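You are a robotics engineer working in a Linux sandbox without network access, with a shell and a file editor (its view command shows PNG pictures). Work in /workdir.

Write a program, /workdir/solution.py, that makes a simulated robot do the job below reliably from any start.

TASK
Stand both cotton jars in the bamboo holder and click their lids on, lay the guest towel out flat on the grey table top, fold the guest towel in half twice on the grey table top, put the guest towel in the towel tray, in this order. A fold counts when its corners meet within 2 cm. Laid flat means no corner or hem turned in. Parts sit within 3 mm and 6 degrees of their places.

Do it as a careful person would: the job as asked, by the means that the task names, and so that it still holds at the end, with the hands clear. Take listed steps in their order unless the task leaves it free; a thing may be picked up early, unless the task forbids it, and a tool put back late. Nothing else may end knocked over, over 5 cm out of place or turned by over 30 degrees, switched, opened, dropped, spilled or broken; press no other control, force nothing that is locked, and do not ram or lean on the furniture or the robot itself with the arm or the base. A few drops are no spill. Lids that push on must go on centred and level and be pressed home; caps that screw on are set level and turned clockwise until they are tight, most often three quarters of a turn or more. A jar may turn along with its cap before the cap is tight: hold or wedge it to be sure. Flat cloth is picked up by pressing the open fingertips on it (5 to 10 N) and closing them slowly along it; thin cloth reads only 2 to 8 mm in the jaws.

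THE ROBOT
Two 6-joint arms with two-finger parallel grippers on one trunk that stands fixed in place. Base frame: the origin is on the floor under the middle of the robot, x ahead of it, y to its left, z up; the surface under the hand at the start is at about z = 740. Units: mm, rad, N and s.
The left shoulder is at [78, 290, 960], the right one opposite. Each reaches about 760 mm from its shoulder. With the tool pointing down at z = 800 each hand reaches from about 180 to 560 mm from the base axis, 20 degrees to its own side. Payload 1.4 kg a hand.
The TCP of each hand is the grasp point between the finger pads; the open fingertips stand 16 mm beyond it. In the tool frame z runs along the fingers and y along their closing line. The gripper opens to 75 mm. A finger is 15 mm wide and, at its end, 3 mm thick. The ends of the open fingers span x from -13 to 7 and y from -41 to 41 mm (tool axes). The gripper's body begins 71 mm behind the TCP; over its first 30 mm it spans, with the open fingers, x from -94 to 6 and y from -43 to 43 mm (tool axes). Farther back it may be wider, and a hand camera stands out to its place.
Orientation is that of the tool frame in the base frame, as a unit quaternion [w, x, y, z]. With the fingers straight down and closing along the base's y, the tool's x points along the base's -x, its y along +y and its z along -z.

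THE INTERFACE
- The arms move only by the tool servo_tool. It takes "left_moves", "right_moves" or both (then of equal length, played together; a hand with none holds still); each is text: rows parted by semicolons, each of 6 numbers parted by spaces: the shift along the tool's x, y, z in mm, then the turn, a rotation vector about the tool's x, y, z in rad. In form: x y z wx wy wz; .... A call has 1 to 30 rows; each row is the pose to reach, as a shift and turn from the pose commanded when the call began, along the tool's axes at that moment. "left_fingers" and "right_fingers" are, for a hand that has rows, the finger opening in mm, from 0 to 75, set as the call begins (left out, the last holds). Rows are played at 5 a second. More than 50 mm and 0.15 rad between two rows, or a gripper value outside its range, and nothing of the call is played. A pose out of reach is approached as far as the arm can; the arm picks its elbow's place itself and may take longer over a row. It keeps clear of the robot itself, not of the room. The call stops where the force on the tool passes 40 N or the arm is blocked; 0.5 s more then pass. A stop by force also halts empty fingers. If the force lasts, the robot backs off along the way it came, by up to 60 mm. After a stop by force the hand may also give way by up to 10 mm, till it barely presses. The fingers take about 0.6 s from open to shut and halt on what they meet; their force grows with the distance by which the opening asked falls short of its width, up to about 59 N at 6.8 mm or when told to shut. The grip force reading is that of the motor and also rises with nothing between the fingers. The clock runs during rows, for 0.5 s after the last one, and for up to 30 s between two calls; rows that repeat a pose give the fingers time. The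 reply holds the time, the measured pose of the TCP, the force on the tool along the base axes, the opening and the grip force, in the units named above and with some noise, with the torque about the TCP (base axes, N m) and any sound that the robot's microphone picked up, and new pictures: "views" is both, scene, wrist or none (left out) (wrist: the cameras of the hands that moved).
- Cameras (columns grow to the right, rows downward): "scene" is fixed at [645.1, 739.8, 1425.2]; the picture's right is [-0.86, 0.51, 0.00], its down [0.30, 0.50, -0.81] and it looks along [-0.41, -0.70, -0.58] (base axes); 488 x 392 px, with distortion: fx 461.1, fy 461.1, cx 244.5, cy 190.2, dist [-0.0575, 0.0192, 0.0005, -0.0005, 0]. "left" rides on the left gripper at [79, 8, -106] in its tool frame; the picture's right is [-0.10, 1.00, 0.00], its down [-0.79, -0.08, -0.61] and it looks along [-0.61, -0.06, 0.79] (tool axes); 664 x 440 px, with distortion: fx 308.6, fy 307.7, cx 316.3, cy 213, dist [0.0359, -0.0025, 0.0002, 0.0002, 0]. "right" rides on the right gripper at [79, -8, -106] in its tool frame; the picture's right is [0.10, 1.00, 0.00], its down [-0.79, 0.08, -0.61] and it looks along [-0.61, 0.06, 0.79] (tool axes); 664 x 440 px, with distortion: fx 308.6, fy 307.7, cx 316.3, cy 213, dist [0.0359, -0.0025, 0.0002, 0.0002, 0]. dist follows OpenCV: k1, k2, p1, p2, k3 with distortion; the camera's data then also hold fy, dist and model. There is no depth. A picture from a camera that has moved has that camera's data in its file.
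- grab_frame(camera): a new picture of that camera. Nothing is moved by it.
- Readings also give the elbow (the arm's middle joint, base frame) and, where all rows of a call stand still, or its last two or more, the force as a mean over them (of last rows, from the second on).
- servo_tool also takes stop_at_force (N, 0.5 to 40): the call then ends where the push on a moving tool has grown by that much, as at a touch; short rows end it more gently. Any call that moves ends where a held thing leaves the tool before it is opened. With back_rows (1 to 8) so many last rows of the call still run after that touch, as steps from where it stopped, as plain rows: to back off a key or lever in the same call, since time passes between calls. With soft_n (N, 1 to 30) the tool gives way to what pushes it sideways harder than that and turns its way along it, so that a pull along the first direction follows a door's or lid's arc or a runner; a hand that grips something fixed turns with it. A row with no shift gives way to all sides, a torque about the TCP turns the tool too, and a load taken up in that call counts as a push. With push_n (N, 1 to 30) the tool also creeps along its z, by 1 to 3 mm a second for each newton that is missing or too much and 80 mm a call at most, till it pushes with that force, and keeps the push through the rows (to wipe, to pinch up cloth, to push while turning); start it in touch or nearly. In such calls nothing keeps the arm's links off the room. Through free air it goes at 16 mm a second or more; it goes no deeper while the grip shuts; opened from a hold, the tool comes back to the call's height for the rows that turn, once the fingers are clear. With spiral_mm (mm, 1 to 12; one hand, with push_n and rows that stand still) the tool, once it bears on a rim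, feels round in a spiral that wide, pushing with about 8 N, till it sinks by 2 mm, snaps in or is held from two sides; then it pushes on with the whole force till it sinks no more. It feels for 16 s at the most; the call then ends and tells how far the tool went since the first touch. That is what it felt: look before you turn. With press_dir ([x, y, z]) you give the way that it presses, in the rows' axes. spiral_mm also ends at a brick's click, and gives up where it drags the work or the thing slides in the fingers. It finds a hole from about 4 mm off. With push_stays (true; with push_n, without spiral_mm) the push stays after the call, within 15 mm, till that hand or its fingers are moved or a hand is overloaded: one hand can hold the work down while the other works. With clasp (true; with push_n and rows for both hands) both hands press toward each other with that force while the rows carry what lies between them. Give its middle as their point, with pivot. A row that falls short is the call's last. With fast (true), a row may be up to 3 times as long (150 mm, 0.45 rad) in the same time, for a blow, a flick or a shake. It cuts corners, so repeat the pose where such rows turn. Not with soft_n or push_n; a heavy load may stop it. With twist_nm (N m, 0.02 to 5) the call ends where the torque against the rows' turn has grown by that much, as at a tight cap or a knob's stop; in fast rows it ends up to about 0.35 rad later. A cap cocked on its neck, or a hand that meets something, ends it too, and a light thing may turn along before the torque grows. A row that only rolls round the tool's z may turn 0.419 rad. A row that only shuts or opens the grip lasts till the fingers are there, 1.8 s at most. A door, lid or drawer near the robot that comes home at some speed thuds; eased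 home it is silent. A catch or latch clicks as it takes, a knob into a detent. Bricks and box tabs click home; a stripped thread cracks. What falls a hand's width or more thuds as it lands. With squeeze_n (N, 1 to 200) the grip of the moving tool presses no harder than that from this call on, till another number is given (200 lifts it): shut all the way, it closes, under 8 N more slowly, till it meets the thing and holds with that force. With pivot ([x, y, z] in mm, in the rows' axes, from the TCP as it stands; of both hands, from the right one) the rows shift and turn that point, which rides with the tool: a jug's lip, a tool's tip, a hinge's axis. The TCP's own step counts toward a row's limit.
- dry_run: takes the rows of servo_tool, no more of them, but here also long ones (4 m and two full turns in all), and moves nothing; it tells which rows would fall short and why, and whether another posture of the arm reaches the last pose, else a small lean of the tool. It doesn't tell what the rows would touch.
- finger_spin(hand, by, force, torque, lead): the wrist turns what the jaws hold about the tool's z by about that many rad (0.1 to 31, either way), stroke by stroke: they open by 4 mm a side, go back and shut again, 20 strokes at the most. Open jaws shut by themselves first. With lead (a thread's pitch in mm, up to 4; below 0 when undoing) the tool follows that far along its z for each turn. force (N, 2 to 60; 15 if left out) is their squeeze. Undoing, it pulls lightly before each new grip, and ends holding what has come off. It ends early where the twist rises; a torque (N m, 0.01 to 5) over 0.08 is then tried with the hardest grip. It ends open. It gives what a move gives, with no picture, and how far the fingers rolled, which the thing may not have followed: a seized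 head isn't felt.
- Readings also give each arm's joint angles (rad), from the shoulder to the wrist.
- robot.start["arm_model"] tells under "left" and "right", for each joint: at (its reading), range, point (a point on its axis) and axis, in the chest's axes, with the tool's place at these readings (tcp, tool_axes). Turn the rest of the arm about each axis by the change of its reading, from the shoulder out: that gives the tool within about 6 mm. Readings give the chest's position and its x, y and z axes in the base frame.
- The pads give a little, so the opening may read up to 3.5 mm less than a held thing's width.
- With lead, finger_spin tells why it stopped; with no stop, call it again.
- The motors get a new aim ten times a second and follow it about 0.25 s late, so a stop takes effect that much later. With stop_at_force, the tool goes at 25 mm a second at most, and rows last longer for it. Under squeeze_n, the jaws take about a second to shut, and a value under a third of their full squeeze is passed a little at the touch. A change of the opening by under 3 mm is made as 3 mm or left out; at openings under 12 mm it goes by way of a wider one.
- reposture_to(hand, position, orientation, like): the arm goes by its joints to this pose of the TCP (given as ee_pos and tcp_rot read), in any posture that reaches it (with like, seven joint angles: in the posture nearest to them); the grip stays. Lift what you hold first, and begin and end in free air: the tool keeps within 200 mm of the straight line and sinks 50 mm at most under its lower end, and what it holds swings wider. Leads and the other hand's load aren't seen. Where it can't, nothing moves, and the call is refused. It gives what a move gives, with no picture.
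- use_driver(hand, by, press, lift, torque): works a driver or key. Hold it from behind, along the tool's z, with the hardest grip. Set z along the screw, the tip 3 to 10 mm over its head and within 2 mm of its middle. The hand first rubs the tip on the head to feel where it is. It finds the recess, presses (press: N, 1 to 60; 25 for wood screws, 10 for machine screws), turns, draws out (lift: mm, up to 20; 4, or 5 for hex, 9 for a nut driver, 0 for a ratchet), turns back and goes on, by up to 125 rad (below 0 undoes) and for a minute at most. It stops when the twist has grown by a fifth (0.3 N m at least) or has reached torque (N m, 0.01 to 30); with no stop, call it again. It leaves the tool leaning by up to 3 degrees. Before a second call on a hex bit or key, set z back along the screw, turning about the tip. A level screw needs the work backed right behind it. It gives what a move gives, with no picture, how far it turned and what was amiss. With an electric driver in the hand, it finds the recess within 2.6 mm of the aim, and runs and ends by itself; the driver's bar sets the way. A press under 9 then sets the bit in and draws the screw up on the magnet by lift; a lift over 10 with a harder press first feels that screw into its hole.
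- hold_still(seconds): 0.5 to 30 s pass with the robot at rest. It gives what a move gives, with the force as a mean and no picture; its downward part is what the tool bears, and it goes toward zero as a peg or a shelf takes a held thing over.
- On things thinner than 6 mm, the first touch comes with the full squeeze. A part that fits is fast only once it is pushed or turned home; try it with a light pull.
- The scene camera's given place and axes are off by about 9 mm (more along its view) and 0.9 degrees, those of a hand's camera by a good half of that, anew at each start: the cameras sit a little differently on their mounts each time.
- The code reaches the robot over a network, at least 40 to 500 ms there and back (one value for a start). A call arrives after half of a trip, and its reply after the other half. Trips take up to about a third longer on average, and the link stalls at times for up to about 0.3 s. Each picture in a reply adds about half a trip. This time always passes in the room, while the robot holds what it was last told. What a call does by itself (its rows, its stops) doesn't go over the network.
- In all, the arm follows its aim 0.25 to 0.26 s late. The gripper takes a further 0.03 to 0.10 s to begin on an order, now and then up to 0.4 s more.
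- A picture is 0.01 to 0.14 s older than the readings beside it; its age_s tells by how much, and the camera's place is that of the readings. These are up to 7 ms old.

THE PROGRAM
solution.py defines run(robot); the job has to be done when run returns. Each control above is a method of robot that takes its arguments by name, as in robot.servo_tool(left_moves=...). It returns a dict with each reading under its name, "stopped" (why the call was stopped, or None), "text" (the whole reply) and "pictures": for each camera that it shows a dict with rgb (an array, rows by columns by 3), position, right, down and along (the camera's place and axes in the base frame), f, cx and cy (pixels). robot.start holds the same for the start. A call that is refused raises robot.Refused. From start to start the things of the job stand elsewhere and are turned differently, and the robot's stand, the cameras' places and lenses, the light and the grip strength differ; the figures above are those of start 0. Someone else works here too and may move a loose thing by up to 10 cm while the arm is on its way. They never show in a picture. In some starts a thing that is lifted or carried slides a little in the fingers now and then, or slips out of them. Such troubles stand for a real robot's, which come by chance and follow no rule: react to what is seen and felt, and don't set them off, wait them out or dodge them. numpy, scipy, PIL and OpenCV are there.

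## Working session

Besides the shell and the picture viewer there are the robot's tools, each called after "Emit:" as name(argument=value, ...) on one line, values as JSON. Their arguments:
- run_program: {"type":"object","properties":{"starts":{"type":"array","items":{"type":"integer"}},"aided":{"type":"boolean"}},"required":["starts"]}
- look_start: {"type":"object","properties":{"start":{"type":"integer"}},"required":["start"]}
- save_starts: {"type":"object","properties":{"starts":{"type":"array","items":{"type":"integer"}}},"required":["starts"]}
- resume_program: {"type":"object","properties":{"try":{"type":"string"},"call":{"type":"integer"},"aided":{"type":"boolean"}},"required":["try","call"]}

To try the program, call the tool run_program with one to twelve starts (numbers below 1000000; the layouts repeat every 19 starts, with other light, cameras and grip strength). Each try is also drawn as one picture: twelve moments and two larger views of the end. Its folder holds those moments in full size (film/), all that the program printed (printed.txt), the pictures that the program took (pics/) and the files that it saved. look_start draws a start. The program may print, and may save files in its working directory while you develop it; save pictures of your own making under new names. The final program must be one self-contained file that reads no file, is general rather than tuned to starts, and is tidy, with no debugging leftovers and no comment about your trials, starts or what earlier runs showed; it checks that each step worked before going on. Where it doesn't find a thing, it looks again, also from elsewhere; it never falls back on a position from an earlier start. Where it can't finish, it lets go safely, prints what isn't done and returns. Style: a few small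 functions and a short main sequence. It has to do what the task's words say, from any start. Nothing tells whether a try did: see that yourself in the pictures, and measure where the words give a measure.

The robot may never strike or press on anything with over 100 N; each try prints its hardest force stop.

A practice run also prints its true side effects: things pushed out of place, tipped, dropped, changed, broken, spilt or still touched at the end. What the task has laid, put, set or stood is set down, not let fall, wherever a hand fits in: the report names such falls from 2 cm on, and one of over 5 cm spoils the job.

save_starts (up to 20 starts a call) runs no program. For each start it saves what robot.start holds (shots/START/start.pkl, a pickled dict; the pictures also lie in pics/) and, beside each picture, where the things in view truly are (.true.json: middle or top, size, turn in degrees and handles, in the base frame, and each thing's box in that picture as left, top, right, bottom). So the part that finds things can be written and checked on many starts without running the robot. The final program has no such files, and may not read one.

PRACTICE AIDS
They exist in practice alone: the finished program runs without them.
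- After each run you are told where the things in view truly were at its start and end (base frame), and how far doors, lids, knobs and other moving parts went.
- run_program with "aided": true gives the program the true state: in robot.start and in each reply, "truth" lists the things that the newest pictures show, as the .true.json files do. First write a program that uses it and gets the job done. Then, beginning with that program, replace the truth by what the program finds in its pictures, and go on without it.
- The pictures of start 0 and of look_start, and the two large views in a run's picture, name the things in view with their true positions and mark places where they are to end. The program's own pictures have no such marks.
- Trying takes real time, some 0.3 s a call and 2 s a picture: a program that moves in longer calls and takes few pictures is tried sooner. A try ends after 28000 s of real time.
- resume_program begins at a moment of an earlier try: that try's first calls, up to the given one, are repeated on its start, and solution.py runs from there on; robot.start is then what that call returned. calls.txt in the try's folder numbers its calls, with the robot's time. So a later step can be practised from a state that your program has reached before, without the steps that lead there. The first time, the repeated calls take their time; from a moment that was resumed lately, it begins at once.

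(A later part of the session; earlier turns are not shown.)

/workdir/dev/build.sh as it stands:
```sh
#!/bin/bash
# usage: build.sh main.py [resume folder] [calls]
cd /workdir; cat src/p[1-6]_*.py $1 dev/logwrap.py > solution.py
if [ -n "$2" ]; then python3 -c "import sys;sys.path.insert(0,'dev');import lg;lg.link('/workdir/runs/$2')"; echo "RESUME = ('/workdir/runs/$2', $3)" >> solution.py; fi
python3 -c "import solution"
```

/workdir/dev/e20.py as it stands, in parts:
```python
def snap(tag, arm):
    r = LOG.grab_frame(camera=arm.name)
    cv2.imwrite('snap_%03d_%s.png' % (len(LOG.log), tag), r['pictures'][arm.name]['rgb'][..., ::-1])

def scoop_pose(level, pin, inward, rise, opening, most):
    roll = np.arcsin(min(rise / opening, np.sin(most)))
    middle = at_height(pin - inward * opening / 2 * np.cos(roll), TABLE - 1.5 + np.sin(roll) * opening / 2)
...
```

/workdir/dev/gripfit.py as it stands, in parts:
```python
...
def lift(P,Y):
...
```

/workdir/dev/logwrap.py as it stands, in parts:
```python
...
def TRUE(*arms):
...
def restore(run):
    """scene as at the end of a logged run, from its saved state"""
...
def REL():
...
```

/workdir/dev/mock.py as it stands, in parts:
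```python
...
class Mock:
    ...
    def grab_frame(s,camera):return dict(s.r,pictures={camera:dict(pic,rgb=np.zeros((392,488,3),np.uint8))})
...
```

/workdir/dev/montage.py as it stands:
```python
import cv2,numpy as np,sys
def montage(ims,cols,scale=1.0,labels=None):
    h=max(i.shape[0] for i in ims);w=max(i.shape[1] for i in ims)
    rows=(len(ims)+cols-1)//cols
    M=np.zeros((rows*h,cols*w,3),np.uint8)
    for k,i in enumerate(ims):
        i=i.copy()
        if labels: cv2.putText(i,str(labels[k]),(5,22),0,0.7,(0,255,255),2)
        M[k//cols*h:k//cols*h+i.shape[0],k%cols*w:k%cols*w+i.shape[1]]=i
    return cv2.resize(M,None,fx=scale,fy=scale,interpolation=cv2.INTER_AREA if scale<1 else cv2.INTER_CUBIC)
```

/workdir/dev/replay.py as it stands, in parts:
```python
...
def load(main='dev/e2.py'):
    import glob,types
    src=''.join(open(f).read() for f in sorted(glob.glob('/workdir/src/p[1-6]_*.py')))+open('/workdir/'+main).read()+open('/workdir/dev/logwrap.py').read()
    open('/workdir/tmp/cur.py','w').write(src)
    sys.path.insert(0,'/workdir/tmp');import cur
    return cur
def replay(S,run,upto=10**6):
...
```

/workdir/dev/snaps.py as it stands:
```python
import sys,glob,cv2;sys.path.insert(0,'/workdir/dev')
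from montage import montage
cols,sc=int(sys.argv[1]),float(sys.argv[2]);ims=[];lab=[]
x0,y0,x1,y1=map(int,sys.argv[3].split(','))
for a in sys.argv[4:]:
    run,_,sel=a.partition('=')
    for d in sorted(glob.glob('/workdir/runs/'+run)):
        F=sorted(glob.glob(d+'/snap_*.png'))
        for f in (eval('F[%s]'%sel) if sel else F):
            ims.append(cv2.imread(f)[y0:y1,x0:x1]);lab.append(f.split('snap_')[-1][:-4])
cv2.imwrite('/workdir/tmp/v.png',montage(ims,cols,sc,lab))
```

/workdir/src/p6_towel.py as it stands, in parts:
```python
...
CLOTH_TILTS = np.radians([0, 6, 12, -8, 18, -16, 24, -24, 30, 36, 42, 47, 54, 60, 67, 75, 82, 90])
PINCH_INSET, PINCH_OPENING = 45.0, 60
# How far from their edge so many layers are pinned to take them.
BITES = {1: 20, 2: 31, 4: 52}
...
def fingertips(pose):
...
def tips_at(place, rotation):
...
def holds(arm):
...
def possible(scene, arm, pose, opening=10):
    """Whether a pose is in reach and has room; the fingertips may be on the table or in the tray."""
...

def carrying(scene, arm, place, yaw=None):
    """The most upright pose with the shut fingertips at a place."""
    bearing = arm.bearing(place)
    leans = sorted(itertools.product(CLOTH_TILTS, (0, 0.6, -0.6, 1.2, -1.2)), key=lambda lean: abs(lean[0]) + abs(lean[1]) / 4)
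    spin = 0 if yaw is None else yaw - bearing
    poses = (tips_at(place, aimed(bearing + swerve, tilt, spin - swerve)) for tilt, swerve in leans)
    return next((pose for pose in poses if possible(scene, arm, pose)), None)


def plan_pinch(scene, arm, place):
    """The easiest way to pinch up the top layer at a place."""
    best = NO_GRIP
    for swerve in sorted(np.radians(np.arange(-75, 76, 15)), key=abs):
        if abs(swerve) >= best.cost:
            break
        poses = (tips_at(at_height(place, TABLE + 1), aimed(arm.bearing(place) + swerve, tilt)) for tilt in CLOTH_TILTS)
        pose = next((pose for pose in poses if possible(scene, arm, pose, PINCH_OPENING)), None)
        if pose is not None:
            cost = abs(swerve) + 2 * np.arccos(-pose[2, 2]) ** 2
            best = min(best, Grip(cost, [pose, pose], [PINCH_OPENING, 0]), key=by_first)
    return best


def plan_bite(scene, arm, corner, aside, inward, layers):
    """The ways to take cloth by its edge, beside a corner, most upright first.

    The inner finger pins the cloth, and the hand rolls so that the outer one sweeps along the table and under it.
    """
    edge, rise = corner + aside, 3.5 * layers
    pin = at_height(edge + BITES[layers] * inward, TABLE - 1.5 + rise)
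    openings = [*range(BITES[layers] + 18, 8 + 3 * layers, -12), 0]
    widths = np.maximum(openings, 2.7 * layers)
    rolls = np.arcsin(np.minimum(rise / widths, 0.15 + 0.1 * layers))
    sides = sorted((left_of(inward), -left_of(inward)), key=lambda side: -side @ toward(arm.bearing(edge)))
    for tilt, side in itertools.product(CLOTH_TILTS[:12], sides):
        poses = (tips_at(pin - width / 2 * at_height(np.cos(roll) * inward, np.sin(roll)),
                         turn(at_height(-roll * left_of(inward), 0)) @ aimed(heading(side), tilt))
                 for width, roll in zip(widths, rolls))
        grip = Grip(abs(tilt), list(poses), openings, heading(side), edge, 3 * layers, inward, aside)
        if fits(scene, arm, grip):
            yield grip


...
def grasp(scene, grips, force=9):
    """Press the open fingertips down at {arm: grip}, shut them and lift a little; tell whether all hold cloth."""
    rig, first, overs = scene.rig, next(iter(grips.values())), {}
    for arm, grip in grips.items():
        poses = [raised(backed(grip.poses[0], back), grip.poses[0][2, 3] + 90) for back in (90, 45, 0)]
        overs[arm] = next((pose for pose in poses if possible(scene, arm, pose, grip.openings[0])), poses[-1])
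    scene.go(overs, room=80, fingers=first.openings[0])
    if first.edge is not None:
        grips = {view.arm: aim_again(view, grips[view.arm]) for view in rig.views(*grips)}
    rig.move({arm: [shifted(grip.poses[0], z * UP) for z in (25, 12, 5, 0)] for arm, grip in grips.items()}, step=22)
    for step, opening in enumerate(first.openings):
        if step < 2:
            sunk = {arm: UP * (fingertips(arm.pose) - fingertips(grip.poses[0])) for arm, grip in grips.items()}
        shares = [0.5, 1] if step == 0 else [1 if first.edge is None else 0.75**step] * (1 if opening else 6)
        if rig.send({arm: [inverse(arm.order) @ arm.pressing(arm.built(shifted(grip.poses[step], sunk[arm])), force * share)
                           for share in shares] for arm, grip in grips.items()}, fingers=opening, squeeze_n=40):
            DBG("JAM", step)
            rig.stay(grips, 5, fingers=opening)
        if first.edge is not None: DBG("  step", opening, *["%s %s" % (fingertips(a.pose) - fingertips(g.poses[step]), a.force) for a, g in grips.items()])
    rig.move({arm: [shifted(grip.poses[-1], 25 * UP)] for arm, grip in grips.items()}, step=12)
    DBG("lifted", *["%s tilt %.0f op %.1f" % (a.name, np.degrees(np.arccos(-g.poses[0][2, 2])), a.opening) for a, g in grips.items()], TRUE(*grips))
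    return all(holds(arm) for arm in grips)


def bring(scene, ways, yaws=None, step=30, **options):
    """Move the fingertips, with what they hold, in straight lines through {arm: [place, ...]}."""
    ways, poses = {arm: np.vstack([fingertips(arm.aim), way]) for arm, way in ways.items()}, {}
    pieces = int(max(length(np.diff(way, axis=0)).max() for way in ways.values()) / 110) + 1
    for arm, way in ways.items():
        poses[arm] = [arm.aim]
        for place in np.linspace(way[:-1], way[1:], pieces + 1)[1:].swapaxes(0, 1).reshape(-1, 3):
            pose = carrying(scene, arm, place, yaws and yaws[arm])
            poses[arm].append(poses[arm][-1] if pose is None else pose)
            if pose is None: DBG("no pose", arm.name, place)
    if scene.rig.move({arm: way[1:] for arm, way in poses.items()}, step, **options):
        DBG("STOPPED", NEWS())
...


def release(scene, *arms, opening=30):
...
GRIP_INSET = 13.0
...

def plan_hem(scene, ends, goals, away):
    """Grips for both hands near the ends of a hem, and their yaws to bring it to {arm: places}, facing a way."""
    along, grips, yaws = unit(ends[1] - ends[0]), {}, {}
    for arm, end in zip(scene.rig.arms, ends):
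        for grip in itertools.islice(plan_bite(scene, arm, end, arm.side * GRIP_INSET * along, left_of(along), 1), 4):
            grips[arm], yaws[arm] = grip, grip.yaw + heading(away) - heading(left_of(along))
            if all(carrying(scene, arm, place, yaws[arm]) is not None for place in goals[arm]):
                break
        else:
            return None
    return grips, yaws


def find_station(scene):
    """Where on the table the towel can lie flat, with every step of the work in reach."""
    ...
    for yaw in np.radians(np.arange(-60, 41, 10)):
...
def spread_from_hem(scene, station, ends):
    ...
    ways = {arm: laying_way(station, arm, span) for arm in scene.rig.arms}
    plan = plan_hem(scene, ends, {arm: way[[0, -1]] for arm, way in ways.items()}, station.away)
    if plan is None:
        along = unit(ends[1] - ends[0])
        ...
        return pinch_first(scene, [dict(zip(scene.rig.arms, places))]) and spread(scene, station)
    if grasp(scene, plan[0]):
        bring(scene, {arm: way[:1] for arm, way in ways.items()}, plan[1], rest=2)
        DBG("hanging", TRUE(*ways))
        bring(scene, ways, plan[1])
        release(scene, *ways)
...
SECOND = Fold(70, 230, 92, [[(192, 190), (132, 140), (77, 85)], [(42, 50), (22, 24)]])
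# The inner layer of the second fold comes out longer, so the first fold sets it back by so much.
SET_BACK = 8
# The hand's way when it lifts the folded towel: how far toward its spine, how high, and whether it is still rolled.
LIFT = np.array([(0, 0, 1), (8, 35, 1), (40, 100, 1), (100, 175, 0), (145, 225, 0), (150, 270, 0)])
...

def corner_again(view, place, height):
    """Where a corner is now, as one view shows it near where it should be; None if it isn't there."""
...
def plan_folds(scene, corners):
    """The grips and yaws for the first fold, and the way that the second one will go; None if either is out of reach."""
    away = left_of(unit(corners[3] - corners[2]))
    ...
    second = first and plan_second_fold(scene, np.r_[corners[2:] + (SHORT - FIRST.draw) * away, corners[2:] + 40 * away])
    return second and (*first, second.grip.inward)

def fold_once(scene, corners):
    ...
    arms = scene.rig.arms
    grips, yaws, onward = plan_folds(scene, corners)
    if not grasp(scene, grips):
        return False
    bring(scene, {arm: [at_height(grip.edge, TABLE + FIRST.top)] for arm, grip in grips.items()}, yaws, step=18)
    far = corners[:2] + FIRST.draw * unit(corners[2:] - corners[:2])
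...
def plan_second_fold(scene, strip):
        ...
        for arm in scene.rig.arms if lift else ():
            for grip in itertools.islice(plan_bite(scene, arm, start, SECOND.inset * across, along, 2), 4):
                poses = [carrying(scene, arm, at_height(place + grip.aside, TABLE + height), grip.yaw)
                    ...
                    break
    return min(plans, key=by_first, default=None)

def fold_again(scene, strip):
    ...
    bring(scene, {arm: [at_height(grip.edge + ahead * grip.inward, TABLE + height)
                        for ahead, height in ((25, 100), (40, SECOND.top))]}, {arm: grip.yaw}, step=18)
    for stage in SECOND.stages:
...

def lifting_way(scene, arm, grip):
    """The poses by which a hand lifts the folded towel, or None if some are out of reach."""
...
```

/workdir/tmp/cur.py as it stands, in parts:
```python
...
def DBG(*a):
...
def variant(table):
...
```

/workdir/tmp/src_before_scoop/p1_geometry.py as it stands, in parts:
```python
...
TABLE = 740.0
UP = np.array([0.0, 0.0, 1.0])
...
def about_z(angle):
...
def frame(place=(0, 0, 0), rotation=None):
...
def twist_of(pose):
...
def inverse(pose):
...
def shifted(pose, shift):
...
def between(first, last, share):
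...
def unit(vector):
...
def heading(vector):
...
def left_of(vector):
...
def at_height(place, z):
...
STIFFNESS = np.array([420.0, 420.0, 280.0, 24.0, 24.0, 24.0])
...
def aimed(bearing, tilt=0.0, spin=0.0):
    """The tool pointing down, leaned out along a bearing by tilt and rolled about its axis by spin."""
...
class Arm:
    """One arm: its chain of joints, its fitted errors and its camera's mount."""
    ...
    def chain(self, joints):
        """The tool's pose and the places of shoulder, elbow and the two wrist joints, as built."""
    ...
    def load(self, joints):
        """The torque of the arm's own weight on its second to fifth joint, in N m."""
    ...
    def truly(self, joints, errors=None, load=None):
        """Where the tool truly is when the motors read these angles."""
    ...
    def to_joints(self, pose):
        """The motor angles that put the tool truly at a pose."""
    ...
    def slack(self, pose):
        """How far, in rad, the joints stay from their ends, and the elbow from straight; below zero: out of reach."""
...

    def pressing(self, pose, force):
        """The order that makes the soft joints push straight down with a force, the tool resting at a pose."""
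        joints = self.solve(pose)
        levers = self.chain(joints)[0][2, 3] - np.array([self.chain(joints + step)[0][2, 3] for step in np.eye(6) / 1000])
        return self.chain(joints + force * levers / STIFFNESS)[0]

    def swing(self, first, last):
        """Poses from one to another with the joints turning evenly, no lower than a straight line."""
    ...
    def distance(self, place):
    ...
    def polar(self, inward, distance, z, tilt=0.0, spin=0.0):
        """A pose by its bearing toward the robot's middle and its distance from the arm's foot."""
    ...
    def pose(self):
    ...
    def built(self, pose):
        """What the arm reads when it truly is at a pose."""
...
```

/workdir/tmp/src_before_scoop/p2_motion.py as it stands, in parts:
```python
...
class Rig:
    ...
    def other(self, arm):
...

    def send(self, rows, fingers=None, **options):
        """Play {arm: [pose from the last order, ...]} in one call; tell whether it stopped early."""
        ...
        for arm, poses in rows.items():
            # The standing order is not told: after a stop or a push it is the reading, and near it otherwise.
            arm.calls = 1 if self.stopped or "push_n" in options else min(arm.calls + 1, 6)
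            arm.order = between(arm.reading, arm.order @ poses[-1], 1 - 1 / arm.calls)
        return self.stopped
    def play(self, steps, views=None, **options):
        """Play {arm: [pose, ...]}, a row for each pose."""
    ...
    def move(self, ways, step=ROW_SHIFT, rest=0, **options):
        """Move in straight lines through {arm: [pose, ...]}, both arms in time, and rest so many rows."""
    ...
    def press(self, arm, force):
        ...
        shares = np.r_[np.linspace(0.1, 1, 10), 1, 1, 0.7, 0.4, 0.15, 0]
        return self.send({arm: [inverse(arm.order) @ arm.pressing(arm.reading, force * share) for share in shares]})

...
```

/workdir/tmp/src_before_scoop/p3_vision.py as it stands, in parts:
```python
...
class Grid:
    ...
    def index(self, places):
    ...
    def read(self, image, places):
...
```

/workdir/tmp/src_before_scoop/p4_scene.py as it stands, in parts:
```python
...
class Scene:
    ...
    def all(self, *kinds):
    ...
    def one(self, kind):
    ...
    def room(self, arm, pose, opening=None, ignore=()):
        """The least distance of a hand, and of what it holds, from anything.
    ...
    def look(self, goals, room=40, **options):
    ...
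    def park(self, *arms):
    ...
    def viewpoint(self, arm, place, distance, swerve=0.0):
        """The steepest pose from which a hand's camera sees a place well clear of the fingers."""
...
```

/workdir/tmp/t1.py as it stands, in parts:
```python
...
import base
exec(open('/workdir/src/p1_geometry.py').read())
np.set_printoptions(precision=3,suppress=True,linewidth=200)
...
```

View /workdir/tmp/v.png

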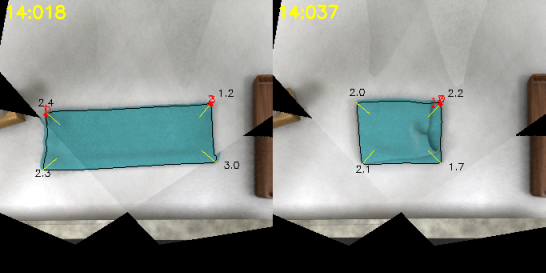

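```bash
cd /workdir; python3 - <<'E'
import pickle
L=pickle.load(open('/workdir/runs/044_start14/log.pkl','rb'))
for i in (3,4,5,6,7,8,23,24,25,26):
    n,k,r=L[i]
    print(i,{a:(b if len(str(b))<110 else '..') for a,b in k.items()}); print('    ',r['clock'],r['stopped'],[x for x in r if x not in L[0][2] and 'allow' not in x],r['left_opening'],r['right_opening'],r['left_finger_force'],r['right_finger_force'],r['right_moment'])
print(L[6][2]['text'][-500:])
E
```

```text
3 {'left_moves': '..', 'right_moves': '..'}
     409.8 None [] 39.7 37.0 0.1 0.1 [0.21, 0.29, -0.03]
4 {'squeeze_n': 40, 'left_moves': '0.3807 -2.7851 -1.0967 0.0085 0.0006 -0.0006; 0.9086 -4.8228 0.0380 0.0168 -0.0001 -0.0014', 'left_fingers': 38, 'right_moves': '-1.4045 2.1517 -1.2699 -0.0088 -0.0072 0.0005; -2.2551 4.3178 -0.3682 -0.0170 -0.0139 0.0012', 'right_fingers': 38}
     410.9 None [] 39.7 37.0 0.0 0.1 [0.08, 0.07, -0.05]
5 {'squeeze_n': 40, 'left_moves': '0.3504 4.4645 1.1009 -0.0407 0.0018 -0.0007', 'left_fingers': 26, 'right_moves': '0.0919 -4.6114 0.3427 0.0397 0.0016 0.0008', 'right_fingers': 26}
     412.2 None [] 26.2 26.5 0.0 0.2 [0.07, 0.14, -0.01]
6 {'squeeze_n': 40, 'left_moves': '-0.1162 3.7158 0.2542 -0.1176 -0.0018 -0.0008', 'left_fingers': 14, 'right_moves': '0.2937 -4.6613 0.9757 0.1200 0.0042 0.0018', 'right_fingers': 14}
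     413.3 stopped in row 1 (right hand): the force on the tool passed its limit at 45 N (the readings are from after the stop); the commanded pose is now the measured one ['stops so far', 'stopped in row 1 (right hand)'] 14.5 9.0 5.6 23.3 [0.18, -0.04, 0.06]
7 {'left_moves': '..', 'left_fingers': 14, 'right_moves': '..', 'right_fingers': 14}
     414.9 None ['stops so far'] 14.5 14.1 5.9 0.0 [-0.01, 0.0, -0.02]
8 {'squeeze_n': 40, 'left_moves': '..', 'left_fingers': 0, 'right_moves': '..', 'right_fingers': 0}
     416.8 None ['stops so far'] 3.8 4.6 35.0 34.6 [-0.06, -0.05, 0.01]
23 {'squeeze_n': 40, 'left_moves': '0.5080 1.6299 0.0639 -0.0086 0.0006 0.0008; 1.2814 3.7176 1.8402 -0.0174 0.0013 0.0017', 'left_fingers': 49}
     447.2 None ['stops so far'] 48.9 75.0 0.1 0.1 [0.01, 0.03, 0.05]
24 {'squeeze_n': 40, 'left_moves': '-0.0524 -5.5904 0.8079 0.0481 0.0005 0.0004', 'left_fingers': 37}
     448.2 None ['stops so far'] 37.0 75.0 0.2 0.1 [0.0, 0.03, 0.01]
25 {'squeeze_n': 40, 'left_moves': '-0.2193 -5.1161 0.7127 0.0968 -0.0008 0.0012', 'left_fingers': 25}
     449.9 stopped in row 1 (left hand): the held thing left the tool; the commanded pose is now the measured one ['stops so far', 'stopped in row 1 (left hand)'] 23.9 75.0 2.7 0.0 [-0.03, 0.0, 0.0]
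26 {'left_moves': '..', 'left_fingers': 25}
     451.6 None ['stops so far'] 23.9 75.0 2.7 0.0 [0.03, 0.01, 0.02]
7, 0.113, 1.663, -1.18]
right_elbow: [131.1, -268.8, 1218.0]
left joints allow a turn about the tool's z of: [1.396, -1.222]
right joints allow a turn about the tool's z of: [1.222, -0.873]
chest position: [-0.3, 0.1, 959.9]
chest axes: [[1.0, 0.0, 0.0003], [0.0, 1.0, -0.0002], [-0.0003, 0.0002, 1.0]]
stops so far: 1, the hardest at 45 N
stopped in row 1 (right hand): the force on the tool passed its limit at 45 N (the readings are from after the stop); the commanded pose is now the measured one
```

```bash
cd /workdir; python3 - <<'E'
s=open('src/p6_towel.py').read()
def sub(a,b,new):
    global s
    i=s.index(a); j=s.index(b,i) if b else len(s)
    s=s[:i]+new+s[j:]
sub("    for step, opening in enumerate(first.openings):","    rig.move({arm: [shifted(grip.poses[-1], 25",'''    rig.move({arm: [arm.pressing(arm.pose, force)] for arm in grips}, step=6)
    sunk = {arm: UP * (fingertips(arm.pose) - fingertips(grip.poses[0])) for arm, grip in grips.items()}
    if first.edge is not None: DBG("  pressed", *["%s %s" % (sunk[a][2:], a.force) for a, g in grips.items()])
    for step, opening in enumerate(first.openings):
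        # A fingertip that is pressed on the table sticks there, so a sweep is made with a light touch.
        ways = {arm: [arm.pressing(shifted(grip.poses[step], sunk[arm]), force if grip.edge is None else 1)]
                for arm, grip in grips.items()}
        if rig.move(ways, rest=0 if opening else 5, fingers=opening, squeeze_n=40):
            DBG("JAM", step, rig.reply["stopped"][:70])
            rig.move(ways, rest=3, fingers=opening)
        if first.edge is not None: DBG("  step", opening, *["%s %s" % (fingertips(a.pose) - fingertips(g.poses[step]), a.force) for a, g in grips.items()])
''')
s=s.replace("SET_BACK = 8","SET_BACK = 10")
open('src/p6_towel.py','w').write(s)
s=open('src/p1_geometry.py').read()
sub("    def pressing","    def swing",'''    def pressing(self, pose, force):
        """The pose to aim at so that the soft joints push straight down with a force, the tool resting at a pose."""
        joints = self.to_joints(pose)
        levers = self.chain(joints)[0][2, 3] - np.array([self.chain(joints + step)[0][2, 3] for step in np.eye(6) / 1000])
        return self.truly(joints + force * levers / STIFFNESS)

''')
open('src/p1_geometry.py','w').write(s)
s=open('src/p2_motion.py').read()
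s=s.replace("return self.send({arm: [inverse(arm.order) @ arm.pressing(arm.reading, force * share) for share in shares]})","return self.play({arm: [arm.pressing(arm.pose, force * share) for share in shares]})")
open('src/p2_motion.py','w').write(s)
E
python3 - <<'E'
import sys;sys.path.insert(0,'/workdir/tmp');sys.path.insert(0,'/workdir/dev')
import replay,numpy as np
S=replay.load()
a=S.Arm('left')
for d,t in ((300,0),(450,0),(600,.6),(670,.8)):
    p=a.polar(0.3,d,830,t)
    q=a.truly(a.to_joints(p)); print(d, np.round(S.twist_of(S.inverse(p)@q),4), np.round(S.twist_of(S.inverse(a.built(p))@a.built(a.pressing(p,30))),3))
E
rm -rf tmp/queue; mkdir tmp/queue; dev/build.sh dev/e21.py
```

```text
300 [ 0.1  0.   0.  -0.   0.  -0. ] [-3.2  0.2 11.2 -0.  -0.   0. ]
450 [ 0.1  0.   0.  -0.   0.  -0. ] [-1.9  0.2 20.3 -0.   0.   0. ]
600 [ 0.1  0.   0.  -0.   0.  -0. ] [64.5  0.2 10.8 -0.   0.2 -0. ]
670 [ 0.1  0.   0.   0.   0.  -0. ] [86.5  0.3  4.8 -0.   0.3 -0. ]
```

Emit:
resume_program(try="036_start14", call=163, aided=true)

```text
start 14: the program ran to its end; ended at 534 s after 63 calls; force stops 2, the hardest at 48 N; side effects: none; picture: runs/045_start14/film.png
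truly, at the start (base frame, mm): bamboo holder middle [449.0, 291.0, 750.0], turned 106.0 degrees; cotton bud jar middle [249.0, 228.0, 775.0], turned -94.0 degrees; cotton pad jar middle [694.0, 150.0, 775.0], turned 37.0 degrees; bamboo lid middle [290.0, 355.0, 754.0], turned 132.0 degrees; bamboo lid middle [275.0, 103.0, 754.0], turned 80.0 degrees; guest towel middle [484.0, -90.0, 759.0], its own corners [[427.0, -85.0, 743.0], [477.0, -197.0, 743.0], [632.0, -8.0, 743.0], [369.0, -44.0, 761.0]], 32% lying open; tray top [388.0, -475.0, 746.0], turned -90.0 degrees; towel tray middle [388.0, -475.0, 752.0], turned -90.0 degrees
truly, at the end (base frame, mm): bamboo holder middle [449.0, 291.0, 750.0], turned 107.0 degrees; cotton bud jar middle [461.0, 250.0, 783.0], turned -80.0 degrees; cotton pad jar middle [436.0, 333.0, 783.0], turned 56.0 degrees; bamboo lid middle [461.0, 250.0, 826.0], turned 110.0 degrees; bamboo lid middle [436.0, 333.0, 826.0], turned 129.0 degrees; guest towel middle [370.0, -476.0, 765.0], its own corners [[284.0, -538.0, 764.0], [298.0, -529.0, 791.0], [310.0, -523.0, 754.0], [291.0, -533.0, 749.0]], 22% lying open; grey table top top [538.0, -100.0, 740.0], turned -90.0 degrees; tray top [388.0, -475.0, 746.0], turned -90.0 degrees; towel tray middle [388.0, -475.0, 752.0], turned -90.0 degrees
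calls 64 clock 533.4 real 323
```

```bash
cd /workdir; cat runs/045_start14/dbg.txt; python3 dev/lg.py 3 0.8 '045_start14=i>55'
```

```text
[2] aim left [ 3. -0.] corner [274. 138.]
[2] aim right [3. 2.] corner [ 277. -275.]
[4]   pressed [2.5] [-1.6 -0.8  5.5] [3.2] [-2.4  3.7 15.2]
[5]   step 38 [2.6 0.  3.1] [-2.8  2.2  2.5] [ 0.6 -0.8  3.8] [ 0.2  2.5 11.1]
[6]   step 26 [0.  0.2 3.1] [ 1.6 -1.9  0.7] [-5.5 -2.   3.6] [-1.   2.2 16.1]
[7] JAM 2 stopped in row 1 (right hand): the force on the tool passed its limit 
[8]   step 14 [ 0.8 -1.8  3.8] [-1.4 -0.7  1.4] [-13.9  -2.7   4.2] [-2.5  0.1 10.6]
[9]   step 0 [ 0.8 -2.9  2.8] [-1.  -2.2  5.9] [ 1.7 -4.1  4.5] [-3.5  2.1 12.5]
[10] lifted left tilt 5 op 3.6 right tilt 5 op 2.5 [[291,134,773],[552,140,745],[556,-276,747],[291,-273,764]] 0.94 l[292,125,765] r[294,-262,763]
[11] stage [[279,135,912],[441,156,745],[472,-255,747],[278,-274,904]] 0.65 l[276,126,904] r[278,-264,903]
[12] again left [469.1 133.1] (array([-26.8,  19.8]), np.float64(1.4))
[12] again right [ 471.  -277.3] (array([ 5.4, 21.8]), np.float64(1.7))
[13] stage [[383,136,810],[442,156,745],[472,-255,747],[433,-266,804]] 0.52 l[382,127,801] r[433,-255,800]
[14] again left [442.3 152.9] (array([-0.5,  0.4]), np.float64(1.4))
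[14] again right [ 476.4 -255.5] (array([-4.8, -1.6]), np.float64(1.7))
[15] over [[413,138,766],[442,156,745],[477,-252,745],[458,-265,759]] 0.51 l[413,130,756] r[459,-254,755]
[17] released [[435,152,753],[435,156,745],[476,-253,748],[473,-260,757]] 0.51
[19] seen 2 views [[435,152,753],[435,156,745],[476,-253,748],[473,-260,757]] 0.51
[19] FOLD1 REL [[0,-4,13],[0,0,5],[40,-409,8],[37,-416,17]] short pairs 4 8 long pairs 411 414 diag 407 418 open 0.51
[19] box [[443.0, 170.0], [478.0, -268.0], [293.0, 158.0], [328.0, -280.0]] [438.9 150.2] fill 0.92
[22] aim left [ 2.2 15.7] corner [441.6 154.1]
[24]   pressed [1.9] [-2.4  0.8  7. ]
[25]   step 49 [0.1 0.2 2.7] [3.9 0.2 3.4]
[26]   step 37 [-0.8  2.6  2.6] [ 4.9 -0.7  4.8]
[27]   step 25 [-1.7  4.4  2.4] [-1.2  2.5  6.2]
[28]   step 0 [-0.7 -1.4  2.7] [2.  0.9 2.4]
[29] lifted left tilt 8 op 4.2 [[435,147,762],[417,148,752],[476,-253,748],[473,-259,757]] 0.5 l[374,120,768]
[30] stage 4.2 [[449,139,976],[426,152,966],[465,-134,748],[461,-140,757]] 0.35 l[377,122,969]
[31] again left [ 470.2 -175.8] (array([-10. ,  36.7]), np.float64(1.8))
[32] stage 4.2 [[458,-52,832],[442,-47,819],[465,-134,748],[461,-140,757]] 0.28 l[383,-65,823]
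[33] again left [ 460.2 -139.1] (array([ 7.3, -3.4]), np.float64(3.5))
[34] over 4.2 [[472,-125,784],[458,-120,771],[474,-143,744],[471,-148,755]] 0.27 l[397,-122,765] tilt 12
[36] released [[475,-145,757],[460,-123,763],[473,-139,744],[471,-145,751]] 0.27
[38] seen 2 views [[475,-145,757],[460,-123,763],[473,-139,744],[471,-145,751]] 0.27
[38] FOLD2 REL [[2,-6,17],[-13,16,23],[0,0,4],[-2,-6,11]] short pairs 27 6 long pairs 21 4 diag 6 25 open 0.27
[38] box [[448.0, 64.0], [478.0, -144.0], [297.0, 42.0], [326.0, -166.0]] [210.5 152.9] fill 0.94
[41] aim right [-0.3  0.1] corner [ 478.  -144.3]
[43]   pressed [0.4] [2.9 1.2 9.2]
[44]   step 70 [ 0.1 -0.   1.2] [ 2.7 -0.6  5.6]
[45]   step 58 [-0.7 -1.   0.9] [4.4 0.2 6.3]
[46]   step 46 [-1.4 -0.7  1.1] [-1.  -1.2  4.8]
[47]   step 34 [-1.7  1.2  1.3] [-6.2 -2.8  6.9]
[48]   step 22 [-1.6  0.4  0.7] [-5.6 -1.   6.5]
[49]   step 0 [-2.2  2.5  1.3] [ 4.8 -0.2  3.2]
[50] lifted right tilt 12 op 10.9 [[461,-123,801],[453,-110,793],[457,-115,763],[463,-108,771]] 0.24 r[426,-103,771]
[51] hanging 10.3 [[424,30,1063],[424,40,1049],[441,30,1025],[441,36,1034]] 0.11 r[404,42,1015]
[54] down 9.7 [[300,-526,798],[315,-528,789],[306,-520,764],[317,-534,768]] 0.2 r[327,-502,768]
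[61] released [[278,-535,764],[291,-526,791],[303,-520,754],[285,-530,749]] 0.22
[63] seen 2 views [[278,-535,764],[291,-526,791],[303,-520,754],[285,-530,749]] 0.22
[63] box [[277.0, -394.0], [471.0, -399.0], [273.0, -547.0], [467.0, -552.0]] [194.1 152.7] fill 0.84
[63] TRAY REL [[-7,-5,24],[7,4,51],[19,10,14],[0,0,9]] short pairs 17 21 long pairs 13 9 diag 30 8 open 0.22 outside -37
```

View /workdir/tmp/v.png

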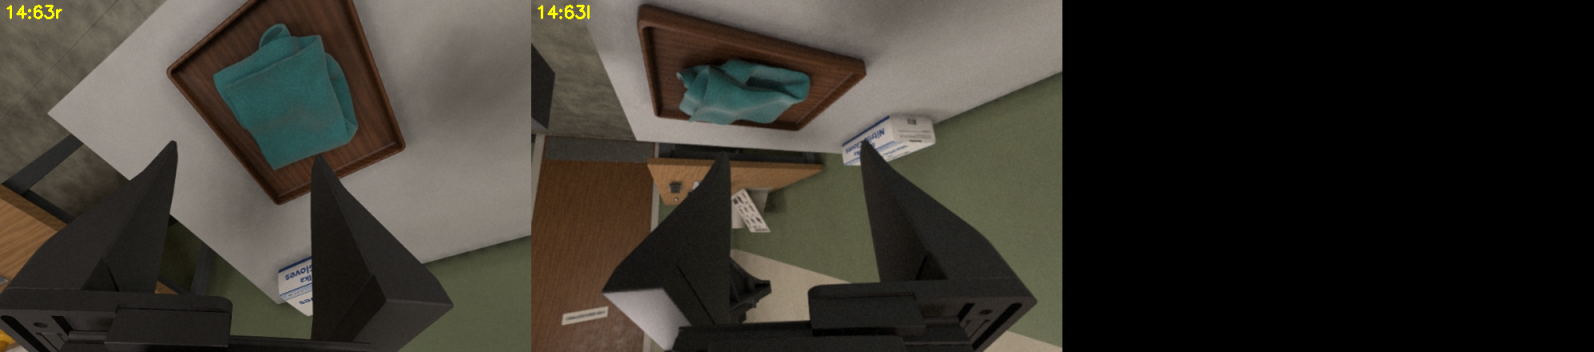

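```bash
cd /workdir; python3 - <<'E'
def sub(a,b,new):
    global s
    i=s.index(a); j=s.index(b,i) if b else len(s)
    s=s[:i]+new+s[j:]
s=open('src/p2_motion.py').read()
s=s.replace("def send(self, rows, fingers=None, **options):","def send(self, rows, fingers=None, touching=False, **options):")
s=s.replace("""            # The standing order is not told: after a stop or a push it is the reading, and near it otherwise.
""","""            # The standing order is not told: after a stop or a push it is the reading, and near it in free air.
""")
s=s.replace("""            arm.order = between(arm.reading, arm.order @ poses[-1], 1 - 1 / arm.calls)""","""            arm.order = between(arm.reading, arm.order @ poses[-1], 1 if touching and arm.calls > 1 else 1 - 1 / arm.calls)""")
open('src/p2_motion.py','w').write(s)
s=open('src/p6_towel.py').read()
sub("# How far from their edge so many","NO_GRIP",'''# To take so many layers by their edge: how far from it they are pinned, the openings, and the most roll.
BITES = {1: (20, [38, 0], 0.1), 2: (31, [49, 37, 25, 0], 0.35), 4: (52, [70, 58, 46, 34, 22, 0], 0.55)}
# A grip shuts in steps, each with its pose and opening. One on an edge has the hand's yaw and tilt, that edge's
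# place and height, the way into the cloth, and the way and distance from the nearer corner.
Grip = namedtuple("Grip", "cost poses openings yaw tilt edge height inward aside", defaults=[None] * 8)
''')
sub("    edge, rise = corner + aside","    widths =",'''    (bite, openings, most), edge, rise = BITES[layers], corner + aside, 3.5 * layers
    pin = at_height(edge + bite * inward, TABLE - 1.5 + rise)
''')
s=s.replace("np.minimum(rise / widths, 0.15 + 0.1 * layers)","np.minimum(rise / widths, most)")
s=s.replace("openings, heading(side), edge,","openings, heading(side), tilt, edge,")
sub("def carrying","def plan_pinch",'''def carrying(scene, arm, place, grip=None):
    """The most upright pose with the shut fingertips at a place; an edge that they hold is kept level if it can be."""
    bearing = arm.bearing(place)
    spin = 0 if grip is None else grip.yaw - bearing

    def cost(lean):
        slant = 0 if grip is None else abs(np.sin(lean[0]) * np.cos(spin - lean[1]) - np.sin(grip.tilt))
        return abs(lean[0]) + abs(lean[1]) / 6 + 2 * slant

    leans = sorted(itertools.product(CLOTH_TILTS, (0, 0.5, -0.5, 1, -1, 1.5, -1.5)), key=cost)
    poses = (tips_at(place, aimed(bearing + swerve, tilt, spin - swerve)) for tilt, swerve in leans)
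    return next((pose for pose in poses if possible(scene, arm, pose)), None)


def slant(grip, pose):
    """How far from level the edge is that a grip has taken, with the hand at a pose."""
    return np.inf if pose is None else abs(np.arcsin(pose[2, 0]) + grip.tilt)


''')
sub("    rig.move({arm: [shifted(grip.poses[0], z * UP)","    DBG(\"lifted\"",'''    rig.move({arm: [shifted(grip.poses[0], z * UP) for z in (25, 12, 6, 2)] for arm, grip in grips.items()}, 22, touching=True)
    rig.move({arm: [arm.pressing(shifted(arm.pose, -2 * UP), force)] for arm in grips}, step=6, touching=True)
    sunk = {arm: UP * (fingertips(arm.pose) - fingertips(grip.poses[0])) for arm, grip in grips.items()}
    if first.edge is not None: DBG("  pressed", *["%s %s" % (sunk[a][2:], a.force) for a, g in grips.items()])
    # A fingertip that is pressed on the table sticks there, so a long sweep is made with a light touch.
    force = force if len(first.openings) == 2 else 2
    for step, opening in list(enumerate(first.openings))[len(first.openings) == 2:]:
        ways = {arm: [arm.pressing(shifted(grip.poses[step], sunk[arm]), force)] for arm, grip in grips.items()}
        if rig.move(ways, 7, rest=0 if opening else 4, fingers=opening, squeeze_n=40, touching=True):
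            DBG("JAM", step, rig.reply["stopped"][:70])
            rig.move(ways, rest=4, fingers=opening, touching=True)
        if first.edge is not None: DBG("  step", opening, *["%s %s" % (fingertips(a.pose) - fingertips(g.poses[step]), a.force) for a, g in grips.items()])
    rig.move({arm: [shifted(grip.poses[-1], 25 * UP)] for arm, grip in grips.items()}, step=12)
''')
s=s.replace("def bring(scene, ways, yaws=None, step=30, **options):","def bring(scene, ways, grips=None, step=30, **options):").replace("yaws and yaws[arm]","grips and grips[arm]")
sub("def plan_hem","def find_station",'''def plan_hem(scene, ends, goals, away):
    """Grips for both hands near the ends of a hem, by which it can be brought to {arm: places}, facing a way."""
    along, grips = unit(ends[1] - ends[0]), {}
    for arm, end in zip(scene.rig.arms, ends):
        for grip in itertools.islice(plan_bite(scene, arm, end, arm.side * GRIP_INSET * along, left_of(along), 1), 4):
            grips[arm] = grip._replace(yaw=grip.yaw + heading(away) - heading(grip.inward))
            if all(carrying(scene, arm, place, grips[arm]) is not None for place in goals[arm]):
                break
        else:
            return None
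    return grips


''')
s=s.replace("""    plan = plan_hem(scene, ends, {arm: way[[0, -1]] for arm, way in ways.items()}, station.away)
    if plan is None:""","""    grips = plan_hem(scene, ends, {arm: way[[0, -1]] for arm, way in ways.items()}, station.away)
    if grips is None:""").replace("if grasp(scene, plan[0]):","if grasp(scene, grips):").replace("ways.items()}, plan[1], rest=2)","ways.items()}, grips, rest=2)").replace("bring(scene, ways, plan[1])","bring(scene, ways, grips)")
s=s.replace('"""The grips and yaws for the first fold,','"""The grips for the first fold,').replace("return second and (*first, second.grip.inward)","return second and (first, second.grip.inward)")
s=s.replace("grips, yaws, onward = plan_folds","grips, onward = plan_folds").replace("}, yaws, step=","}, grips, step=").replace("{arm: grip.yaw}","{arm: grip}")
sub("            for grip in itertools.islice(plan_bite(scene, arm, start","    return min(plans",'''            for grip in itertools.islice(plan_bite(scene, arm, start, SECOND.inset * across, along, 2), 5):
                top, end = (carrying(scene, arm, at_height(place + grip.aside, TABLE + height), grip)
                            for place, height in ((start + 40 * along, SECOND.top), (goal - 22 * along, 24)))
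                if top is None or end is None:
                    break
                plans.append(Plan2(np.arccos(-end[2, 2]) + 2 * slant(grip, end) + lift.cost, arm, grip, goal))
''')
sub("# The hand's way when it lifts the folded","def corner_again",'''# The hand's way when it lays the folded towel in the tray: how far from the tray's middle, and how high.
TRAY_WAY = np.array([(85, 250), (80, 190), (10, 115), (-45, 55), (-66, 20)])
Plan2 = namedtuple("Plan2", "cost arm grip goal")


''')
sub("def lifting_way",None,'''def into_tray(scene, arm, grip):
    """The best way to lay the folded towel in the tray: its cost, the grip as it is turned for that, and the places."""
    tray, ways = scene.one("tray"), []
    for lie in (tray.pose[:2, 1], -tray.pose[:2, 1]):
        turned = grip._replace(yaw=grip.yaw + heading(lie) - heading(grip.inward))
        places = np.c_[tray.place[:2] + TRAY_WAY[:, :1] * lie, TABLE + TRAY_WAY[:, 1]]
        poses = [carrying(scene, arm, place, turned) for place in places[::2]]
        if all(pose is not None for pose in poses):
            ways.append((np.arccos(-poses[-1][2, 2]) + 2 * slant(grip, poses[-1]), turned, places))
    return min(ways, key=by_first, default=None)


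def plan_lift(scene, corner, across, inward):
    """The hand and grip that take the folded towel by its open end and can lay it in the tray."""
    arm = min(scene.rig.arms, key=lambda arm: arm.distance(scene.one("tray").place))
    for grip in itertools.islice(plan_bite(scene, arm, corner, X4 * across, inward, 4), 4):
        way = into_tray(scene, arm, grip)
        if way and carrying(scene, arm, at_height(grip.edge + 80 * inward, TABLE + 250), grip) is not None:
            return Plan2(grip.cost + way[0], arm, grip, None)
    return None


def put_away(scene, corner, across, inward):
    """Carry the folded towel into the tray; tell whether it got there."""
    plan = plan_lift(scene, corner, across, inward)
    if plan is None:
        return False
    rig, (_, arm, grip, _) = scene.rig, plan
    scene.park(rig.other(arm))
    if not grasp(scene, {arm: grip}):
        return False
    bring(scene, {arm: [at_height(grip.edge + ahead * inward, TABLE + height)
                        for ahead, height in ((60, 100), (80, 250))]}, {arm: grip}, step=18)
    DBG("hanging", arm.opening, TRUE(arm)); snap('h', arm)
    _, grip, places = into_tray(scene, arm, grip)
    rig.move({arm: arm.swing(arm.aim, carrying(scene, arm, places[0], grip))}, step=22, rest=4)
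    snap('t', arm)
    bring(scene, {arm: places[1:]}, {arm: grip}, step=15)
    DBG("down", arm.opening, TRUE(arm)); snap('d', arm)
    brought = holds(arm)
    release(scene, arm, opening=60)
    return brought
X4 = 70
''')
open('src/p6_towel.py','w').write(s)
s=open('dev/logwrap.py').read()
s+='''def snap(tag, arm):
    if not SNAPS: return
    r = LOG.grab_frame(camera=arm.name)
    cv2.imwrite('snap_%03d_%s.png' % (len(LOG.log), tag), r['pictures'][arm.name]['rgb'][..., ::-1])
SNAPS = True
'''
open('dev/logwrap.py','w').write(s)
E
cat > dev/e22.py <<'E'
def run(robot):
    rig, scene = restore('036_start14')
    put_away(scene, np.array([486., -188]), np.array([-1., 0]), np.array([0., 1]))
    DBG("TRAY", REL())
    arm = rig.arms[1]
    scene.look({arm: scene.viewpoint(arm, scene.one('tray').place, 300)}, room=60, fingers=75); snap('e', arm)
E
python3 - <<'E'
import sys;sys.path.insert(0,'/workdir/dev')
import replay,numpy as np
S=replay.load()
print(S.aimed(0,0.3)[2,0], S.aimed(0.5,0.3,1.0)[2,0], np.sin(.3)*np.cos(1))
E
rm -rf tmp/queue; mkdir tmp/queue; dev/build.sh dev/e22.py
```

```text
-0.29552020666133955 -0.15967024908975094 0.15967024908975094
```

Emit:
resume_program(try="042_start14", call=191, aided=true)

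```text
start 14: the program ran to its end; ended at 506 s after 23 calls; force stops 0; side effects: none; picture: runs/046_start14/film.png
truly, at the start (base frame, mm): bamboo holder middle [449.0, 291.0, 750.0], turned 106.0 degrees; cotton bud jar middle [249.0, 228.0, 775.0], turned -94.0 degrees; cotton pad jar middle [694.0, 150.0, 775.0], turned 37.0 degrees; bamboo lid middle [290.0, 355.0, 754.0], turned 132.0 degrees; bamboo lid middle [275.0, 103.0, 754.0], turned 80.0 degrees; guest towel middle [484.0, -90.0, 759.0], its own corners [[427.0, -85.0, 743.0], [477.0, -197.0, 743.0], [632.0, -8.0, 743.0], [369.0, -44.0, 761.0]], 32% lying open; tray top [388.0, -475.0, 746.0], turned -90.0 degrees; towel tray middle [388.0, -475.0, 752.0], turned -90.0 degrees
truly, at the end (base frame, mm): bamboo holder middle [449.0, 291.0, 750.0], turned 107.0 degrees; cotton bud jar middle [461.0, 250.0, 783.0], turned -80.0 degrees; cotton pad jar middle [436.0, 333.0, 783.0], turned 56.0 degrees; bamboo lid middle [461.0, 250.0, 826.0], turned 110.0 degrees; bamboo lid middle [436.0, 333.0, 826.0], turned 129.0 degrees; guest towel middle [377.0, -477.0, 762.0], its own corners [[493.0, -411.0, 752.0], [478.0, -417.0, 761.0], [337.0, -450.0, 753.0], [482.0, -415.0, 749.0]], 26% lying open; grey table top top [538.0, -100.0, 740.0], turned -90.0 degrees; tray top [388.0, -475.0, 746.0], turned -90.0 degrees; towel tray middle [388.0, -475.0, 752.0], turned -90.0 degrees; box of nitrile gloves middle [788.0, -600.0, 773.0], turned -84.0 degrees
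calls 24 clock None real 124
```

```bash
cd /workdir; cat runs/046_start14/dbg.txt; python3 dev/snaps.py 2 0.8 0,0,664,440 046_start14
```

```text
[3] aim right [-5.4  3. ] corner [ 491.4 -185. ]
[5]   pressed [1.7] [-4.3 -2.   2.8]
[6]   step 70 [1.7 2.5 1.9] [ 0.8 -0.2  1.4]
[7]   step 58 [1.6 1.6 3.1] [-3.  -0.3  2.5]
[8]   step 46 [0.9 1.1 3.4] [1.8 0.3 1.3]
[9]   step 34 [1.2 1.3 4. ] [-0.7  0.3  3.3]
[10]   step 22 [1.  1.1 3.9] [-0.7 -0.4  4.3]
[11]   step 0 [0.6 2.7 2.9] [-0.2 -1.5  1.9]
[12] lifted right tilt 12 op 11.1 [[476,-161,776],[470,-156,796],[473,-156,764],[470,-158,770]] 0.23 r[423,-135,776]
[13] hanging 9.9 [[474,-128,1007],[464,-116,1022],[471,-135,990],[468,-128,1000]] 0.1 r[418,-108,987]
[17] down 9.4 [[463,-417,778],[446,-418,795],[333,-447,754],[464,-421,764]] 0.22 r[441,-471,762]
[20] released [[486,-408,752],[471,-414,761],[330,-447,753],[475,-412,749]] 0.26
[20] TRAY REL [[11,4,12],[-4,-2,21],[-145,-36,13],[0,0,9]] short pairs 16 149 long pairs 145 12 diag 161 4 open 0.26
```

View /workdir/tmp/v.png

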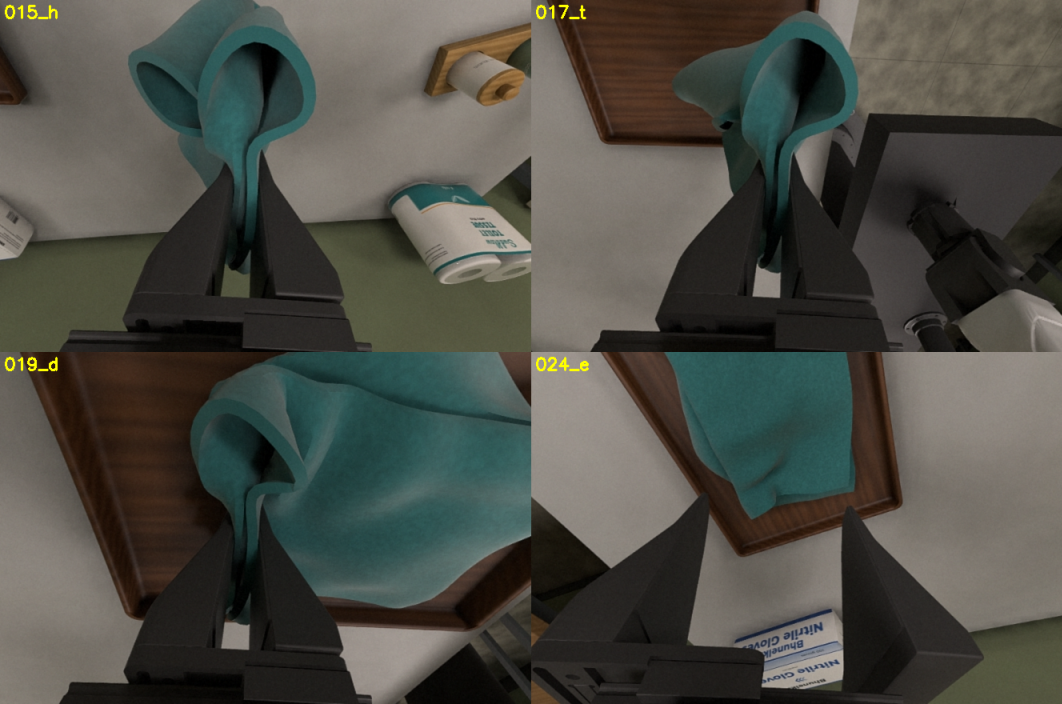

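```bash
cd /workdir; cat > dev/e23.py <<'E'
def run(robot):
    rig, scene = restore('036_start14')
    V = variant(VARIANTS); BITES[4] = V['bite']
    arm = rig.arms[1]; scene.park(rig.arms[0])
    corner, along, inward = np.array([328., -188]), np.array([0., 1]), np.array([1., 0])
    grip = next(plan_bite(scene, arm, corner, V['x'] * along, inward, 4))
    grasp(scene, {arm: grip}); snap('l', arm)
    held = grip.poses[-1]
    way = lambda pose, d: [shifted(pose, at_height(a * d, h)) for a, h in V['way']]
    up = way(held, inward)
    rig.move({arm: up[1:]}, step=15); DBG('hanging', arm.opening, TRUE(arm)); snap('h', arm)
    tray = scene.one('tray'); opts = []
    for lie in (tray.pose[:2, 0], -tray.pose[:2, 0]):
        change = frame(tray.place + 8 * UP, about_z(heading(lie) - heading(inward))) @ frame(-at_height(corner + 104 * along + 78 * inward, TABLE))
        down = way(change @ held, lie)[::-1]
        DBG(lie, 'slack', [round(arm.slack(p), 2) for p in down], [round(scene.room(arm, p, 10, [tray])) for p in down])
        opts.append((min(arm.slack(p) for p in down), down, change))
    _, down, change = max(opts, key=by_first)
    rig.move({arm: arm.swing(up[-1], down[0])}, step=22, rest=2); snap('t', arm)
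    rig.move({arm: down}, step=12); DBG('down', arm.opening, TRUE(arm)); snap('d', arm)
    for pose, opening in zip(grip.poses[-2::-1], grip.openings[-2::-1]):
        rig.move({arm: [shifted(change @ pose, 2 * UP)]}, fingers=opening, touching=True)
    release(scene, arm, opening=75)
    DBG("TRAY", REL())
    scene.look({arm: scene.viewpoint(arm, scene.one('tray').place, 300)}, room=60, fingers=75); snap('e', arm)
BASE = dict(x=95, bite=(48, [66, 54, 42, 30, 0], 0.55), way=[(0, 0), (5, 30), (25, 70), (70, 125), (85, 160)])
VARIANTS = [BASE]
E
rm -rf tmp/queue; mkdir tmp/queue; dev/build.sh dev/e23.py
```

```text
(no output)
```

Emit:
resume_program(try="042_start14", call=191, aided=true)

```text
start 14: the program ran to its end; ended at 507 s after 27 calls; force stops 0; side effects: none; picture: runs/047_start14/film.png
truly, at the start (base frame, mm): bamboo holder middle [449.0, 291.0, 750.0], turned 106.0 degrees; cotton bud jar middle [249.0, 228.0, 775.0], turned -94.0 degrees; cotton pad jar middle [694.0, 150.0, 775.0], turned 37.0 degrees; bamboo lid middle [290.0, 355.0, 754.0], turned 132.0 degrees; bamboo lid middle [275.0, 103.0, 754.0], turned 80.0 degrees; guest towel middle [484.0, -90.0, 759.0], its own corners [[427.0, -85.0, 743.0], [477.0, -197.0, 743.0], [632.0, -8.0, 743.0], [369.0, -44.0, 761.0]], 32% lying open; tray top [388.0, -475.0, 746.0], turned -90.0 degrees; towel tray middle [388.0, -475.0, 752.0], turned -90.0 degrees
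truly, at the end (base frame, mm): bamboo holder middle [449.0, 291.0, 750.0], turned 107.0 degrees; cotton bud jar middle [461.0, 250.0, 783.0], turned -80.0 degrees; cotton pad jar middle [436.0, 333.0, 783.0], turned 56.0 degrees; bamboo lid middle [461.0, 250.0, 826.0], turned 110.0 degrees; bamboo lid middle [436.0, 333.0, 826.0], turned 129.0 degrees; guest towel middle [397.0, -471.0, 766.0], its own corners [[314.0, -512.0, 756.0], [319.0, -550.0, 749.0], [319.0, -518.0, 750.0], [325.0, -494.0, 753.0]], 22% lying open; grey table top top [538.0, -100.0, 740.0], turned -90.0 degrees; tray top [388.0, -475.0, 746.0], turned -90.0 degrees; towel tray middle [388.0, -475.0, 752.0], turned -90.0 degrees; box of nitrile gloves middle [788.0, -600.0, 773.0], turned -84.0 degrees
variant 0 {'x': 95, 'bite': (48, [66, 54, 42, 30, 0], 0.55), 'way': [(0, 0), (5, 30), (25, 70), (70, 125), (85, 160)]}
calls 28 clock None real 144
```

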